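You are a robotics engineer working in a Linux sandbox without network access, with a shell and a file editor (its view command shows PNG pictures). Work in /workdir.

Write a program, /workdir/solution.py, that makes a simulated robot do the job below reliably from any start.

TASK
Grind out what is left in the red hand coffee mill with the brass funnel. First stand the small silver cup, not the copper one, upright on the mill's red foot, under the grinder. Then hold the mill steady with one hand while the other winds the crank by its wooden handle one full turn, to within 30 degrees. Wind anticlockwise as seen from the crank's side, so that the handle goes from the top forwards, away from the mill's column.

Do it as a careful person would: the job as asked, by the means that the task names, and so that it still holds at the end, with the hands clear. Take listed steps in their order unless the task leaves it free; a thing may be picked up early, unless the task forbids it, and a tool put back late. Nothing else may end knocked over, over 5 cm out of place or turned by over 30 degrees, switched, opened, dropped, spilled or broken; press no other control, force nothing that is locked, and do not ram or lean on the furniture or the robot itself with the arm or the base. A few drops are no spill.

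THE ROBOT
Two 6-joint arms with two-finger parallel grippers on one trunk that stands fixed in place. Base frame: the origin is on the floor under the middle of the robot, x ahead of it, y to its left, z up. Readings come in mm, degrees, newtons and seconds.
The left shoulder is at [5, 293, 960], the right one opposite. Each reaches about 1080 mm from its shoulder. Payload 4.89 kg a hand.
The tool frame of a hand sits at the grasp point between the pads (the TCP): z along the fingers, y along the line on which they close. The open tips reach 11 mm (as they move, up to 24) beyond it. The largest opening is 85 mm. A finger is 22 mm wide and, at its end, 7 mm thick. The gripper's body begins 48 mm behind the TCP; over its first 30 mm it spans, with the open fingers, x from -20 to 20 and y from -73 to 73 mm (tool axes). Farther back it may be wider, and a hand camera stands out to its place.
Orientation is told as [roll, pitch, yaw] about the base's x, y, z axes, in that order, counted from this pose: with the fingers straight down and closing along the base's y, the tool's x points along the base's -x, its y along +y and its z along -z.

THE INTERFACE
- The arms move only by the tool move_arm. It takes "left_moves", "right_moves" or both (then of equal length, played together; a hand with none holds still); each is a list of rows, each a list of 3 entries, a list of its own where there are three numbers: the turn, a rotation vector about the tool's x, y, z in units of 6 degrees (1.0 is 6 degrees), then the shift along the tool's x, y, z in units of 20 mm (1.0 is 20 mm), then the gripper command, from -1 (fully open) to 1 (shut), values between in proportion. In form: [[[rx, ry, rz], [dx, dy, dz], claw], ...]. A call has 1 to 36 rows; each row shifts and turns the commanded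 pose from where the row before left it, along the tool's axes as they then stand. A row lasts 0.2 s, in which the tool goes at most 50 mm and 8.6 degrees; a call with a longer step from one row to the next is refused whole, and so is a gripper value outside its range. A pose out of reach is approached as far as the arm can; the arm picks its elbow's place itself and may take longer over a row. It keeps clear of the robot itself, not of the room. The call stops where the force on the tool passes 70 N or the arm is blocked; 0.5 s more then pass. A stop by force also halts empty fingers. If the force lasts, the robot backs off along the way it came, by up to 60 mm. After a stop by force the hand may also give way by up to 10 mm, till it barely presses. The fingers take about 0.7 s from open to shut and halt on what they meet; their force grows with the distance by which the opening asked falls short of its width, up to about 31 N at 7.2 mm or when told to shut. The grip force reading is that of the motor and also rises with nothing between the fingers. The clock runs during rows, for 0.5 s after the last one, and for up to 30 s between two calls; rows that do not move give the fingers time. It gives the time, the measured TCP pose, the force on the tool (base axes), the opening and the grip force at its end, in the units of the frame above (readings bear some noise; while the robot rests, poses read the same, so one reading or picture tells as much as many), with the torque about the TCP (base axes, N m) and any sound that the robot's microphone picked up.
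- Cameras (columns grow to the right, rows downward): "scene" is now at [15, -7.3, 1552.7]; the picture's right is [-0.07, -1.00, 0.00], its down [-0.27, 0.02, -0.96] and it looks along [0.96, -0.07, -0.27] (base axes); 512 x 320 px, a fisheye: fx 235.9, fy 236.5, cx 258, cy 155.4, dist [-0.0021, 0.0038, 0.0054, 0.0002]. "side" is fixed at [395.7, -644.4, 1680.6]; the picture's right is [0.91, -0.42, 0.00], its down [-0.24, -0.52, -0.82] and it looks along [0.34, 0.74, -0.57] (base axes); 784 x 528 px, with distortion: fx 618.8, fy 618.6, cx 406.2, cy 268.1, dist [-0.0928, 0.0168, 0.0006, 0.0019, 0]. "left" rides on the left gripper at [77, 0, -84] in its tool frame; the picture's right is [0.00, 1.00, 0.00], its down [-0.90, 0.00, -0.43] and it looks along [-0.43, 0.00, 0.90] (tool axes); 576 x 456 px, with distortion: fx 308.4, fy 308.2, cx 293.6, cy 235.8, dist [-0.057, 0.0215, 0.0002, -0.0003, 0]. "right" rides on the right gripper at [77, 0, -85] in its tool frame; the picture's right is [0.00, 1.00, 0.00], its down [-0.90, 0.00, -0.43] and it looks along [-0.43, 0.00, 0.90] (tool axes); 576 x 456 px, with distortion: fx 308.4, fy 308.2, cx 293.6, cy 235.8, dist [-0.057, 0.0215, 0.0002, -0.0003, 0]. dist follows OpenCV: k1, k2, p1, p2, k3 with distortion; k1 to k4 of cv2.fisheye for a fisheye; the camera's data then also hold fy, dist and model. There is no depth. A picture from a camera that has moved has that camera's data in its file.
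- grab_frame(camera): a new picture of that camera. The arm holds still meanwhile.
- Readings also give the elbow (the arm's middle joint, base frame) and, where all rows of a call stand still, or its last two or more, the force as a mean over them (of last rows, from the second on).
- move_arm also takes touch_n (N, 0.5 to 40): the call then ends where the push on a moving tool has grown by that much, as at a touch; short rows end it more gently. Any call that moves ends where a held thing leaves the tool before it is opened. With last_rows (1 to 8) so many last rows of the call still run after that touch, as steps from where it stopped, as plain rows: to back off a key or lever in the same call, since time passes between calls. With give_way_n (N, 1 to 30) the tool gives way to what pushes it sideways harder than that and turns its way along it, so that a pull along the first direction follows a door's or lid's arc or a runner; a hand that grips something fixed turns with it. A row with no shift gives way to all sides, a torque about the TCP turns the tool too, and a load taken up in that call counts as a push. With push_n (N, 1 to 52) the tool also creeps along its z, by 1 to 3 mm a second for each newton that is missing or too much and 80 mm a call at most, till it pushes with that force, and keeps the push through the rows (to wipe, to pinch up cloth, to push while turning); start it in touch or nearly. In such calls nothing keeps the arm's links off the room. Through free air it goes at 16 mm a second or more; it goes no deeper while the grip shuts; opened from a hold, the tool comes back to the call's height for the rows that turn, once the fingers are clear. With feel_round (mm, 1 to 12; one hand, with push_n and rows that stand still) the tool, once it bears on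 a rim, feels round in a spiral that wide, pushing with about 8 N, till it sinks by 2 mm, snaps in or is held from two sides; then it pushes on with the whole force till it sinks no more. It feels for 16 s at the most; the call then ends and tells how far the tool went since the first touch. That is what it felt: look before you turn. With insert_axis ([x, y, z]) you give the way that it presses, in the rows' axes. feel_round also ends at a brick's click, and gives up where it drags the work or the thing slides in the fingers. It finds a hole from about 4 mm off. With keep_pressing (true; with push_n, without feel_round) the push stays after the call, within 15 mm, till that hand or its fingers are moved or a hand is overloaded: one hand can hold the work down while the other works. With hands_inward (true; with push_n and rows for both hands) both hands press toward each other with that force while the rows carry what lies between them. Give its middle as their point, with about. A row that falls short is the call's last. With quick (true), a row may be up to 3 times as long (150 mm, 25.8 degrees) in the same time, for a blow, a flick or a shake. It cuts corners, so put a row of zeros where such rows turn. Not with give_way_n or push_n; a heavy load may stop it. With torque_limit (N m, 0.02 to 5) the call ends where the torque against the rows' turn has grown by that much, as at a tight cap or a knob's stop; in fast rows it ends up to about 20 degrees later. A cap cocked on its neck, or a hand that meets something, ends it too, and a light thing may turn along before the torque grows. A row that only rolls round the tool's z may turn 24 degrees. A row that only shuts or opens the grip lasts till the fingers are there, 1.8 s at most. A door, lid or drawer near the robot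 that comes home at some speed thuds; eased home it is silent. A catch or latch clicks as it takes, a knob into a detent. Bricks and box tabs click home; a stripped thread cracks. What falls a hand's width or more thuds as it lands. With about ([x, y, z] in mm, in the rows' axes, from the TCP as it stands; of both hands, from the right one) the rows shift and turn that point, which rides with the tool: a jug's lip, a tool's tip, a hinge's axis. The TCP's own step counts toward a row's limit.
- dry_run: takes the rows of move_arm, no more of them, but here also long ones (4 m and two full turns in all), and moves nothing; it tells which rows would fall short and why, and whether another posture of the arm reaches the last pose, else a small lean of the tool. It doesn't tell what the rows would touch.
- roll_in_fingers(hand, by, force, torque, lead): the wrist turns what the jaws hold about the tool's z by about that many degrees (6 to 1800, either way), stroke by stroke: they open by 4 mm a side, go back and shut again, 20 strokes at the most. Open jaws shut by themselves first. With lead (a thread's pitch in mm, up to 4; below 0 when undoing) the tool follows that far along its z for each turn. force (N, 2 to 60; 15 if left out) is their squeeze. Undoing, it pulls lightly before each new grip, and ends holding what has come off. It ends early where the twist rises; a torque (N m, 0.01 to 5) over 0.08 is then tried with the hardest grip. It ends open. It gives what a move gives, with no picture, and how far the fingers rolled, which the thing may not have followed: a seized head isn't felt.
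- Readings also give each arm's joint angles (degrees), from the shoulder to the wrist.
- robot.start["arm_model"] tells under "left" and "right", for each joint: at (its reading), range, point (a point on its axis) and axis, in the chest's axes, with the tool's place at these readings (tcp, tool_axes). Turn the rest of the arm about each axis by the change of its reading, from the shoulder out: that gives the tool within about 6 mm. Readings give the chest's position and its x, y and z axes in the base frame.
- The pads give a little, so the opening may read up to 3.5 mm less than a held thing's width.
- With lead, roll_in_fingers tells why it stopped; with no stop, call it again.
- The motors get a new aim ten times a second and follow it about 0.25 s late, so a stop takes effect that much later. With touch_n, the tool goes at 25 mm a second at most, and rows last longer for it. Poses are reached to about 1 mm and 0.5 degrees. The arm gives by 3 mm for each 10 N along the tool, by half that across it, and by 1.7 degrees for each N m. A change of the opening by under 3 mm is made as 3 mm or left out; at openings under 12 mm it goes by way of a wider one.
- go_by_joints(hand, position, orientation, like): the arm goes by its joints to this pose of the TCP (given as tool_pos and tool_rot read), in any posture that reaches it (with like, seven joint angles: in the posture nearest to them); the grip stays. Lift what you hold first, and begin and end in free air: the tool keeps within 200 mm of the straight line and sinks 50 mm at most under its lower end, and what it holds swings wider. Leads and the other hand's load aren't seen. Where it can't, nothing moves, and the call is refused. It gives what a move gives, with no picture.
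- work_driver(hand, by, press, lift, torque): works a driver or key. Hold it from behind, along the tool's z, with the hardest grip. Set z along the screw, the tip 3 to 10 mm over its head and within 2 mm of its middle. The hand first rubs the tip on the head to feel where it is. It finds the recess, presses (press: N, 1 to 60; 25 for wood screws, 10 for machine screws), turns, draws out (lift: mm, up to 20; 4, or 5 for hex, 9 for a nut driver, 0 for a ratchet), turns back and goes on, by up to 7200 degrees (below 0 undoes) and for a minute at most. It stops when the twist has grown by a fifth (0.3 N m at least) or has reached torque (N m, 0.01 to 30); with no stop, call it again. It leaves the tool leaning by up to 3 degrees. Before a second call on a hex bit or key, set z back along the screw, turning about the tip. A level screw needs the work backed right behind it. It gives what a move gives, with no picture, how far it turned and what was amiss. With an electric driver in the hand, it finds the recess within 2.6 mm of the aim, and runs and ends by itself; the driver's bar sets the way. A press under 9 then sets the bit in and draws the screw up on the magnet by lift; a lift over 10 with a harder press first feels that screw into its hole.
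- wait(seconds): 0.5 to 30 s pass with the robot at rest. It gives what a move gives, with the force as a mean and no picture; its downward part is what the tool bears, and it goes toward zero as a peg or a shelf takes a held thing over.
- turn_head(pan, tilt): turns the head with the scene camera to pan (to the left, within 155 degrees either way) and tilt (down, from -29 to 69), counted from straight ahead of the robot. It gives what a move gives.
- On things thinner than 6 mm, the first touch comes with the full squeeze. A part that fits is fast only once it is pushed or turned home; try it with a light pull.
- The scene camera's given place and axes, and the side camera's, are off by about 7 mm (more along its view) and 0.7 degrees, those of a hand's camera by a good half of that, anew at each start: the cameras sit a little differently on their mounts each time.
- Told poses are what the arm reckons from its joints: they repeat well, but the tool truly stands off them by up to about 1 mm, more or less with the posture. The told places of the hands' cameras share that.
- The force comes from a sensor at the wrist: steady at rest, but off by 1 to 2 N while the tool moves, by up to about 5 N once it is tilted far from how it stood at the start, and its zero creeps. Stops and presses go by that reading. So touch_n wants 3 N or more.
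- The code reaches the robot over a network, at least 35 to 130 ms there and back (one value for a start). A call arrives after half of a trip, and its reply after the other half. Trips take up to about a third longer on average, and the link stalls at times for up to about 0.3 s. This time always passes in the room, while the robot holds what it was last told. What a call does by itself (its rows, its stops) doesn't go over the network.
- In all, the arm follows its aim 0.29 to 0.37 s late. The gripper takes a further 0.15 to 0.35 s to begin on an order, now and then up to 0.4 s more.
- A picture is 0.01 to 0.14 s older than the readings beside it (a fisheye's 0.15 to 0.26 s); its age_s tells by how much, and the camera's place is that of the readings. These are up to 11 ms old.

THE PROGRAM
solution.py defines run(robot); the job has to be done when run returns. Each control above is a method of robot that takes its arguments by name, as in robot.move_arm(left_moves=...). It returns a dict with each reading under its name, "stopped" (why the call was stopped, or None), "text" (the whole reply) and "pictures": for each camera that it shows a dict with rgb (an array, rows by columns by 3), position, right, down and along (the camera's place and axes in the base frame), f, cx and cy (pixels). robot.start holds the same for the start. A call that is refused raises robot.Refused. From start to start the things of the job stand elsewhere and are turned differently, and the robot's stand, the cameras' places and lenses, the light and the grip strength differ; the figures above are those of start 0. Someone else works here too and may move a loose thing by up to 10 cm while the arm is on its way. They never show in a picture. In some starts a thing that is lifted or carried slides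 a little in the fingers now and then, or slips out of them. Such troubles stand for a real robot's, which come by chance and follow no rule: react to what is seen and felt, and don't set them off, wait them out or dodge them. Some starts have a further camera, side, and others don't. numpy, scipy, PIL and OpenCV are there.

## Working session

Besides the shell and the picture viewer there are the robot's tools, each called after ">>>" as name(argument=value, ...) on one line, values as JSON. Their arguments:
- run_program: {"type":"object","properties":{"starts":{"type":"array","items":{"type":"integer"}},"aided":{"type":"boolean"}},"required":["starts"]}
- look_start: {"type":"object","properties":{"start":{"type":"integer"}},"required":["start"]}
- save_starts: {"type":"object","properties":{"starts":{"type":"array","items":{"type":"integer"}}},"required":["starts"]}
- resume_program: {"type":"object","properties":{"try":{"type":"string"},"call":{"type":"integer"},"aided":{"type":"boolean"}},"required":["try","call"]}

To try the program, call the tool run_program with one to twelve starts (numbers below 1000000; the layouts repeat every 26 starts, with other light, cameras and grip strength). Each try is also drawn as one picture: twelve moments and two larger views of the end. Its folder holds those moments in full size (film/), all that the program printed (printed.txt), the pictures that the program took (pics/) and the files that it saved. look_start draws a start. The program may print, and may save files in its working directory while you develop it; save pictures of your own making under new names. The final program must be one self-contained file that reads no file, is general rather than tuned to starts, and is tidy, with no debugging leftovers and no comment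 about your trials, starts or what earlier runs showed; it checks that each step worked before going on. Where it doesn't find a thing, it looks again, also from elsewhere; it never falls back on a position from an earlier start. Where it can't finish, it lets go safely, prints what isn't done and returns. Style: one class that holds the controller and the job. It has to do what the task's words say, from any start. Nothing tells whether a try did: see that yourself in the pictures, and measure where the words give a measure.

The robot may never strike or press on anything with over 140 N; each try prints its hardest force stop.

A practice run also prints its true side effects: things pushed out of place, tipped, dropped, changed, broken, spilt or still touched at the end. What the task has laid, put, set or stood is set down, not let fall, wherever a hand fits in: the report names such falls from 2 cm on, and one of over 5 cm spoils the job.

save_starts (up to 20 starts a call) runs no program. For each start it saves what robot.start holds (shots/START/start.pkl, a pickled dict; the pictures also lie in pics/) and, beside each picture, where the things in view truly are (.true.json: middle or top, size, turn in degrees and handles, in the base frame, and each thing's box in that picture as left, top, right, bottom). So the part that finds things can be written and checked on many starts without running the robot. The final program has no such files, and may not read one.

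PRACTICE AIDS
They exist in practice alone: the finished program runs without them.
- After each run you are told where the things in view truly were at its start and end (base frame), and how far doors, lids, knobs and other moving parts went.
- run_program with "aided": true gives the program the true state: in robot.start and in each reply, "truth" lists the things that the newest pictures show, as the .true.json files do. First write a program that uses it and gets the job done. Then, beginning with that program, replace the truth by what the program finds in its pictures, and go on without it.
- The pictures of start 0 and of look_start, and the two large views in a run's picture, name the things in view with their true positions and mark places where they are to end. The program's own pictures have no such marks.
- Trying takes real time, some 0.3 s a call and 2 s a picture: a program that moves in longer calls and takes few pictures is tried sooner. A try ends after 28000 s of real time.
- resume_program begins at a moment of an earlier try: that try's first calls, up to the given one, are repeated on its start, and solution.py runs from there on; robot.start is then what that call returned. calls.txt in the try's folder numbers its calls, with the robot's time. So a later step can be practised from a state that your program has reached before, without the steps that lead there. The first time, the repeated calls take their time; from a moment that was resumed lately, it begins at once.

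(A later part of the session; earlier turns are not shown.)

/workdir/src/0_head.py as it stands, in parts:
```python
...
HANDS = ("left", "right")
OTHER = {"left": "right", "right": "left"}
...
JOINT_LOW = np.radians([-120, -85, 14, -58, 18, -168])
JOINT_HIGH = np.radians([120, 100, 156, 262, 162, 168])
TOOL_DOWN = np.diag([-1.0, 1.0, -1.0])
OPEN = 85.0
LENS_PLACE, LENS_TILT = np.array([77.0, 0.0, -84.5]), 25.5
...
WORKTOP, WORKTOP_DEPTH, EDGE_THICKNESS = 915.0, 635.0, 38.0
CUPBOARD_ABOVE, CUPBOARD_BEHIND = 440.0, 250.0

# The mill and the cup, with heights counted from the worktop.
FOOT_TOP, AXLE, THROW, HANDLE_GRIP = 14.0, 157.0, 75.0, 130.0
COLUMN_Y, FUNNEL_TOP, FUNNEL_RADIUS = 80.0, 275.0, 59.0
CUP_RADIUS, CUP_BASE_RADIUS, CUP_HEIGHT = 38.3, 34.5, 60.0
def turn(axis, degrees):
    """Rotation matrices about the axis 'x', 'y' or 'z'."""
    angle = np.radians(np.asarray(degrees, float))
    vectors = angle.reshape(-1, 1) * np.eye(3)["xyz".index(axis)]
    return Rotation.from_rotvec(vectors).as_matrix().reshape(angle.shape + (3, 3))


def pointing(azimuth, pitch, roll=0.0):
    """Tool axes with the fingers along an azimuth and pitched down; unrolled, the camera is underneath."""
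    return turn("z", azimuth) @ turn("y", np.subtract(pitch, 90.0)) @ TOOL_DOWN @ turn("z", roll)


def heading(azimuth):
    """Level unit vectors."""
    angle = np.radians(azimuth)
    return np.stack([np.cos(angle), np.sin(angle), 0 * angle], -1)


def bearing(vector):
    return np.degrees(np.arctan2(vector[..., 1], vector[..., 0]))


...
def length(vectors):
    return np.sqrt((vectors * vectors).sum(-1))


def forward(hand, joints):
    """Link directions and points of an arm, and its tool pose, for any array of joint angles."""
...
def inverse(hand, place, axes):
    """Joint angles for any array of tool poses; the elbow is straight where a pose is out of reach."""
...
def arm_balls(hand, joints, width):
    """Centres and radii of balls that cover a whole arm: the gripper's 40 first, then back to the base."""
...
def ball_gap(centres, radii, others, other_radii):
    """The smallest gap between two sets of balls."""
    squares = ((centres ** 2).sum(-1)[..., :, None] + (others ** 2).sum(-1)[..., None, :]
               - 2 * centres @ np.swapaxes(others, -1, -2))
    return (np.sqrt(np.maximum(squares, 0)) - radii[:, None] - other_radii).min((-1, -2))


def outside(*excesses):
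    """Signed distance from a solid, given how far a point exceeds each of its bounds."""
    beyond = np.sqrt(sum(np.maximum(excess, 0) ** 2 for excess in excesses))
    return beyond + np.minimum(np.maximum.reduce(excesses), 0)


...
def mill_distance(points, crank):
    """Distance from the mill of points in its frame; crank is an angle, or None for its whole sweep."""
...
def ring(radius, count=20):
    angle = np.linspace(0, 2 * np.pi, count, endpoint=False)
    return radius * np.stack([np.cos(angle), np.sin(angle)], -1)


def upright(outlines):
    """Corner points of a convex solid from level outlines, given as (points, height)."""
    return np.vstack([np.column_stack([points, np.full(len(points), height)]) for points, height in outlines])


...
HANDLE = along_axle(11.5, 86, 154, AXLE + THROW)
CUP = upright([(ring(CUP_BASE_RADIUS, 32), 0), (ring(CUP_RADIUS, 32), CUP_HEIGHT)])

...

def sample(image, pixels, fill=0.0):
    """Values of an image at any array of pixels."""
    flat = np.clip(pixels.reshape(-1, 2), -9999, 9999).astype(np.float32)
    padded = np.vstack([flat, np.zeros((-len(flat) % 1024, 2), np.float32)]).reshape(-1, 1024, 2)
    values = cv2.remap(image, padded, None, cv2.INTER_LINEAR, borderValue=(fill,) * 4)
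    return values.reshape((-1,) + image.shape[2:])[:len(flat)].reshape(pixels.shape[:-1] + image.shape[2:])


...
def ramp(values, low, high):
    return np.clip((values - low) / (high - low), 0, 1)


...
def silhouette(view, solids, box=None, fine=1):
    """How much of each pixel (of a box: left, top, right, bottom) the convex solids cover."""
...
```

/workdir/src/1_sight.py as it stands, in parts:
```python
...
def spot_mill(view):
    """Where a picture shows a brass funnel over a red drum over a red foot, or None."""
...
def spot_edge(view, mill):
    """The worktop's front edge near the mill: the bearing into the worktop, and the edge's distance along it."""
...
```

```bash
cd /workdir; sed -i 's/^CUPBOARD_ABOVE, CUPBOARD_BEHIND = 440.0, 250.0/CUPBOARD_ABOVE, CUPBOARD_BEHIND, TALLEST = 520.0, 250.0, 430.0/' src/0_head.py
cat > src/2_plan.py <<'E'


def between(start, end, count):
    return start + np.linspace(0, 1, count)[:, None] * (end - start)


def route(start, goal, slack, weights, spread):
    """The corners of a short way between two states that keeps slack(states) up, or None.

    The weights turn a state's change into mm; the way round is sought within about spread mm.
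    """
    random = np.random.default_rng(0)
    ends = slack(np.array([start, goal]))
    for wanted, count in ((25, 150), (8, 250), (0, 400)):
        scatter = random.normal(size=(count, len(start))) * random.uniform(0.1, 1, (count, 1)) * spread / weights
        nodes = between(start, goal, count) + scatter
        nodes = np.vstack([start, goal, nodes[slack(nodes) > wanted]])
        costs = length((nodes[:, None] - nodes) * weights) + 60
        checked = set()
        for _ in range(count):
            reach, before = csgraph.dijkstra(costs, indices=1, return_predecessors=True)
            if reach[0] > 1e6:
                break
            way = [0]
            while way[-1] != 1:
                way.append(before[way[-1]])
            for a, b in zip(way, way[1:]):
                if (a, b) in checked:
                    continue
                states = between(nodes[a], nodes[b], int(costs[a, b] / 12))
                from_ends = length((states[:, None] - nodes[:2]) * weights)
                needed = np.minimum(wanted, (np.minimum(ends, wanted) - 2 + 0.1 * from_ends).min(1))
                if (slack(states) < needed).any():
                    costs[a, b] = costs[b, a] = 1e9
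                    break
                checked.add((a, b))
            else:
                return nodes[way]
    return None
E
cat > src/3_control.py <<'E'


class Trouble(Exception):
    """A step did not work."""


class MillJob:
    """The robot's controller and the job that it does."""

    def __init__(self, robot):
        self.robot = robot
        self.now = robot.start
        self.aim = {hand: self.pose(hand) for hand in HANDS}
        self.opening = dict.fromkeys(HANDS, OPEN)
        self.mounts = {camera: np.zeros(6) for camera in (*HANDS, "scene")}
        self.corner = self.counter_axes = self.clutter = None
        self.mill = self.cup = None
        self.crank = 0.0

    # ---- Readings and moves

    def pose(self, hand):
        axes = Rotation.from_euler("xyz", self.now[hand + "_tool_rot"], degrees=True).as_matrix() @ TOOL_DOWN
        return np.array(self.now[hand + "_tool_pos"], float), axes

    def joints(self, hand):
        return inverse(hand, *self.pose(hand))

    def width(self, hand):
        return float(np.clip(self.now[hand + "_width"], 0, OPEN))

    def force(self, hand):
        return np.array(self.now[hand + "_contact_force"], float)

    def move(self, hand, poses, step=20.0, swing=6.0, loaded=False, **options):
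        """Take a hand through poses, by at most step mm and swing degrees a row; False if it was stopped."""
        rows, claw = [], 1 - 2 * self.opening[hand] / OPEN
        place, axes = self.aim[hand]
        for goal, goal_axes in poses:
            spin = Rotation.from_matrix(axes.T @ goal_axes).as_rotvec(degrees=True)
            count = int(max(length(goal - place) / step, length(spin) / swing)) + 1
            for _ in range(count):
                rows.append([(spin / count / 6).tolist(), (axes.T @ (goal - place) / count / 20).tolist(), claw])
                axes = axes @ Rotation.from_rotvec(spin / count, degrees=True).as_matrix()
            place = goal
        for first in range(0, len(rows), 36):
            self.now = self.robot.move_arm(**{hand + "_moves": rows[first:first + 36]}, **options)
            if self.now["stopped"]:
                break
        self.aim[hand] = (place, axes) if loaded and not self.now["stopped"] else self.pose(hand)
        return not self.now["stopped"]

    def grip(self, hand, opening):
        """Drive the fingers to an opening; returns the width at which they come to rest."""
        self.opening[hand] = opening
        self.now = self.robot.move_arm(**{hand + "_moves": [[[0, 0, 0], [0, 0, 0], 1 - 2 * opening / OPEN]]})
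        return self.width(hand)

    def travel(self, hand, goal):
        """Take an empty hand to the given joint angles, round whatever is in its way."""
        for _ in range(3):
            way = route(self.joints(hand), goal, lambda joints: self.slack(hand, joints), JOINT_REACH, 350)
            if way is None:
                break
            if all(self.sweep(hand, start, end) for start, end in zip(way, way[1:])):
                return
        raise Trouble(f"the {hand} arm found no free way")

    def sweep(self, hand, start, end):
        """Move an arm straight by its joints, slowly where there is little room."""
        joints = between(start, end, 60)
        arm = forward(hand, joints)
        pace = 15 + 25 * ramp(ndimage.minimum_filter1d(self.slack(hand, joints), 9), 10, 80)
        rows = np.maximum(length(np.diff(arm["place"], axis=0)) / pace[1:], np.degrees(length(end - start)) / 59 / 8)
        passed = np.concatenate([[0], np.cumsum(rows + 1e-6)])
        shares = np.interp(np.linspace(0, passed[-1], int(passed[-1]) + 2), passed, np.linspace(0, 1, 60))
        arm = forward(hand, start + shares[1:, None] * (end - start))
        return self.move(hand, zip(arm["place"], arm["axes"]), step=45, swing=8.4)

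    def park(self, hand):
        self.travel(hand, PARKED)

    # ---- Room to move

    def on_counter(self, points):
        """Points as depth behind the worktop's edge, distance to the left of the mill and height."""
        return (points - self.corner) @ self.counter_axes

    def in_mill(self, points, mill=None):
        mill = self.mill if mill is None else mill
        return (points - [mill[0], mill[1], WORKTOP]) @ turn("z", mill[2])

    def room_distance(self, points):
        """Distance of points from the furniture, the things on the worktop and the robot's mast."""
        from_mast = length(points[..., :2])
        if self.corner is None:
            return np.minimum.reduce([from_mast - 110, 640 - from_mast, points[..., 2] - 1000])
        local = self.on_counter(points)
        depth, aside, height = np.moveaxis(local, -1, 0)
        if self.clutter is None:
            things = outside(20 - depth, height - TALLEST)
        else:
            cells = np.moveaxis((local - MAP_FROM) / CELL, -1, 0)
            things = ndimage.map_coordinates(self.clutter, cells, order=1, mode="nearest")
            things = things + np.maximum(MAP_FROM[0] - depth, 0)
        known = np.maximum(750 - abs(aside - 100), 780 - from_mast)
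        cupboard = outside(CUPBOARD_BEHIND - depth, CUPBOARD_ABOVE - height)
        return np.minimum.reduce([from_mast - 110, things, known, cupboard])

    def slack(self, hand, joints, width=None, other=None, crank="now", mill=None, touch=False, cup=True):
        """By how much an arm clears everything, beyond the margins that it should keep, in each posture.

        other is the other arm's (joints, width), or False to leave it out; with touch the pads may meet the mill.
        """
        centres, radii = arm_balls(hand, joints, self.width(hand) if width is None else width)
        moving, sizes = centres[..., :-4, :], radii[:-4]
        on_hand = np.arange(len(sizes)) < 40
        gaps = [self.room_distance(moving) - sizes - np.where(on_hand, 6, 15),
                moving[..., 2] - WORKTOP - sizes - np.where(on_hand, 5, 15)]
        if self.mill is not None:
            margins = np.where(on_hand, 3.0, 15.0)
            margins[:12] = -40 if touch else 0
            angle = self.crank if isinstance(crank, str) else crank
            gaps.append(mill_distance(self.in_mill(moving, mill), angle) - sizes - margins)
        if cup and self.cup is not None:
            offset = moving - self.cup
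            gaps.append(outside(length(offset[..., :2]) - CUP_RADIUS, offset[..., 2] - CUP_HEIGHT) - sizes - 4)
        gaps = [gap.min(-1) for gap in gaps]
        gaps.append(ball_gap(centres[..., :36, :], radii[:36], centres[..., 47:, :], radii[47:]) - 15)
        gaps.append(np.minimum(joints - JOINT_LOW, JOINT_HIGH - joints).min(-1) * 600)
        if other is not False:
            other = other or (self.joints(OTHER[hand]), self.width(OTHER[hand]))
            gaps.append(ball_gap(centres, radii, *arm_balls(OTHER[hand], *other)) - 22)
        return np.minimum.reduce(gaps)

    # ---- Looking

    def look(self, camera):
        """A new picture, with the camera's mounting error taken out and the robot's own arms masked."""
        view = dict(self.robot.grab_frame(camera=camera)["pictures"][camera], camera=camera)
        view["told"] = np.array(view["position"], float), np.array([view[k] for k in ("right", "down", "along")], float)
        view = remounted(view, self.mounts[camera])
        centres, radii = map(np.concatenate, zip(*(arm_balls(h, self.joints(h), self.width(h)) for h in HANDS)))
        ahead = (centres - view["position"]) @ view["along"] > radii
        balls = centres[ahead, None] + (radii[ahead, None, None] + 3) * SPHERE
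        view["seen"] = 1 - silhouette(view, balls)
        return view
E
python - <<'E'
import re
s=open('/workdir/src/0_head.py').read()
s=s.replace("TOOL_DOWN = np.diag","JOINT_REACH = np.array([700.0, 700.0, 500.0, 300.0, 250.0, 100.0])\nPARKED = np.radians([-15, -25, 85, 70, 90, 0])\nTOOL_DOWN = np.diag")
s=s.replace("\n# The mill and the cup, with","CELL, MAP_FROM, MAP_TO = 10.0, np.array([-100.0, -650.0, 0.0]), np.array([650.0, 850.0, 560.0])\n\n# The mill and the cup, with")
s=s.replace("CUP = upright(","SPHERE = upright([(ring(np.cos(angle), 10), np.sin(angle)) for angle in np.linspace(-1.3, 1.3, 5)])\nCUP = upright(")
s=s.replace('''def sample(image''','''def remounted(view, error):
    """A view whose camera is shifted (mm) and turned (degrees) from where it was told, along its own axes."""
    position, axes = view["told"]
    right, down, along = Rotation.from_rotvec(error[3:], degrees=True).as_matrix().T @ axes
    return dict(view, position=position + error[:3] @ axes, right=right, down=down, along=along)


def sample(image''')
open('/workdir/src/0_head.py','w').write(s)
E
cat > dev/d1.py <<'E'

import pickle, time
class Dev(MillJob):
    def camera_pose(self, lens, target, roll):
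        d = target - lens
        axes = pointing(bearing(d), np.degrees(np.arctan2(-d[..., 2], length(d[..., :2]))), roll) @ turn('y', 10.0)
        return lens - axes @ LENS_PLACE, axes
    def go(self):
        view = self.look('scene')
        m = spot_mill(view); inward, dist = spot_edge(view, m)
        self.counter_axes = turn('z', inward)
        self.corner = m - (m @ heading(inward) - dist) * heading(inward)
        views = [view]
        for h in HANDS: self.park(h)
        last = None
        plan = [('right', -400, 0), ('right', -200, 75), ('right', -50, -75), ('right', 150, 0), ('left', 0, 0), ('left', 200, -75), ('left', 400, 75), ('left', 600, 0)]
        for hand, u, roll in plan:
            best = None
            for h in (hand, OTHER[hand]):
                for back in (60, 110, 160, 220):
                    lens = self.corner + self.counter_axes @ [-back, u, 500]
                    target = self.corner + self.counter_axes @ [230, 0.6 * u, 0]
                    q = inverse(h, *self.camera_pose(lens, target, roll))
                    if self.slack(h, q, other=(PARKED, OPEN)) > 10:
                        best = best or (h, q, back)
            if best is None:
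                print('no', hand, u); continue
            h, q, back = best
            if last and last != h: self.park(last)
            t = time.process_time(); self.travel(h, q); last = h
            print(h, u, back, np.degrees(q).round(), self.now['time'], (self.pose(h)[0] - forward(h, q)['place']).round(1), round(time.process_time() - t, 2))
            views.append(self.look(h))
        for v in views: v['seen'] = (v['seen'] * 255).astype(np.uint8)
        pickle.dump(dict(views=views, corner=self.corner, axes=self.counter_axes, m=m), open('survey.pkl', 'wb'))
def run(robot):
    Dev(robot).go()
E
cat src/0_head.py src/1_sight.py src/2_plan.py src/3_control.py dev/d1.py > solution.py; python -c "
exec(open('solution.py').read())
print(forward('left',PARKED)['place'],forward('left',PARKED)['centre'])"
```

```text
[ 384.81962735  368.30814866 1320.22215103] [ 344.22866255  357.43183242 1558.54562726]
```

>>> run_program(starts=[0,9], aided=true)

```text
start 0: the program ran to its end; ended at 50 s after 25 calls; force stops 0; side effects: none; picture: runs/008_start0/film.png
truly, at the start (base frame, mm): grounds cup middle [642.0, 358.0, 945.0], turned 96.0 degrees; coffee mill foot top [728.0, -98.0, 929.0], turned -91.0 degrees; coffee mill middle [735.0, -98.0, 1053.0], turned -91.0 degrees; coffee mill crank middle [726.0, -198.0, 1129.0], turned to -0.0 degrees (shut 0.0, open 360.0)
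truly, at the end (base frame, mm): grounds cup middle [642.0, 358.0, 945.0], turned 96.0 degrees; coffee mill foot top [728.0, -98.0, 929.0], turned -91.0 degrees; coffee mill middle [735.0, -98.0, 1053.0], turned -91.0 degrees; coffee mill crank middle [726.0, -198.0, 1129.0], turned to -0.0 degrees (shut 0.0, open 360.0); brewer lid middle [844.0, 650.0, 1195.0], turned to -0.0 degrees (shut 0.0, open 95.0); water pitcher middle [675.0, -417.0, 1010.0], turned -90.0 degrees; copper bean cup middle [670.0, 476.0, 950.0], turned 180.0 degrees; brew button middle [980.0, 605.0, 1219.0], slid to -0.0 (shut 0.0, open 2.0)
truly, parts that move: coffee mill crank turns from 0 (shut) to 360 (open) degrees: -0 at the start, -0 to -0 on the way, -0 at the end; fizz button slides from 0 (shut) to 2 (open) mm: -0 at the start, -0 to -0 on the way, -0 at the end; ice maker lid turns from 0 (shut) to 92 (open) degrees: -0 at the start, -0 to -0 on the way, -0 at the end; soda maker head slides from 0 (shut) to 41 (open) mm: 0.7 at the start, 0.7 to 0.7 on the way, 0.7 at the end; ice maker power button slides from 0 (shut) to 2 (open) mm: -0 at the start, -0 to -0 on the way, -0 at the end; brewer lid turns from 0 (shut) to 95 (open) degrees: -0 at the start, -0 to -0 on the way, -0 at the end; brew button slides from 0 (shut) to 2 (open) mm: -0 at the start, -0 to -0 on the way, -0 at the end
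right -400 110 [-28.  -1.  64.  80.  69. -50.] 9.0 [ 0.1 -0.9  0.3] 0.02
right -200 110 [-19.  -9.  80.  95.  65.  46.] 13.1 [ 0.5 -0.   1. ] 0.03
right -50 110 [ 28.   7.  65.  97. 112. -52.] 20.0 [-0.1  0.4  0.2] 0.04
right 150 110 [ 33.  34.  17.  70. 107.  41.] 24.5 [-0.3  0.  -0.4] 0.03
left 0 220 [ 46.  25.  33.  82. 112.  41.] 35.5 [0.8 0.4 0.5] 0.02
left 200 110 [ 11.  -1.  75. 106.  79.  73.] 39.6 [0.4 0.3 1.2] 0.03
left 400 110 [  9. -10.  84. 109.  90. -88.] 44.6 [-0.7 -0.9 -0.8] 0.02
left 600 110 [-27.  -1.  64.  78.  64. -59.] 50.0 [-0.5 -0.3 -0.8] 0.03

start 9: the program ran to its end; ended at 45 s after 24 calls; force stops 0; side effects: none; picture: runs/008_start9/film.png
truly, at the start (base frame, mm): grounds cup middle [772.0, -608.0, 945.0], turned 1.0 degrees; coffee mill foot top [786.0, -877.0, 929.0], turned 137.0 degrees; coffee mill middle [781.0, -882.0, 1053.0], turned 137.0 degrees; coffee mill crank middle [714.0, -809.0, 1129.0], turned to -0.0 degrees (shut 0.0, open 360.0)
truly, at the end (base frame, mm): grounds cup middle [772.0, -608.0, 945.0], turned 1.0 degrees; coffee mill foot top [786.0, -877.0, 929.0], turned 137.0 degrees; coffee mill middle [781.0, -882.0, 1053.0], turned 137.0 degrees; coffee mill crank middle [714.0, -809.0, 1129.0], turned to -0.0 degrees (shut 0.0, open 360.0)
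truly, parts that move: coffee mill crank turns from 0 (shut) to 360 (open) degrees: -0 at the start, -0 to -0 on the way, -0 at the end; fizz button slides from 0 (shut) to 2 (open) mm: -0 at the start, -0 to -0 on the way, -0 at the end; soda maker head slides from 0 (shut) to 41 (open) mm: 0.7 at the start, 0.7 to 0.7 on the way, 0.7 at the end; ice maker lid turns from 0 (shut) to 92 (open) degrees: -0 at the start, -0 to -0 on the way, -0 at the end; ice maker power button slides from 0 (shut) to 2 (open) mm: -0 at the start, -0 to -0 on the way, -0 at the end
right -400 110 [-83.   9.  53.  74.  66. -61.] 16.3 [ 0.5 -0.2  0.1] 0.04
right -200 110 [-76.  -3.  73.  87.  61.  32.] 20.6 [-0.2 -0.3  0.3] 0.03
right -50 110 [-31.   0.  73. 103. 105. -66.] 27.6 [-0.1  0.2 -0.6] 0.04
right 150 110 [-23.  20.  40.  81. 103.  30.] 32.4 [ 0.5 -0.2  0.2] 0.03
right 0 110 [-38.   8.  56.  89.  93.   6.] 35.8 [-0.2  0.2  0.9] 0.02
right 200 110 [ -8.  33.  26.  73. 121. -26.] 40.0 [-0.3  1.  -0.4] 0.03
right 400 110 [ -2.  27.  38.  89. 117. 134.] 45.0 [-0.5 -0.2 -0.3] 0.02
no left 600
```

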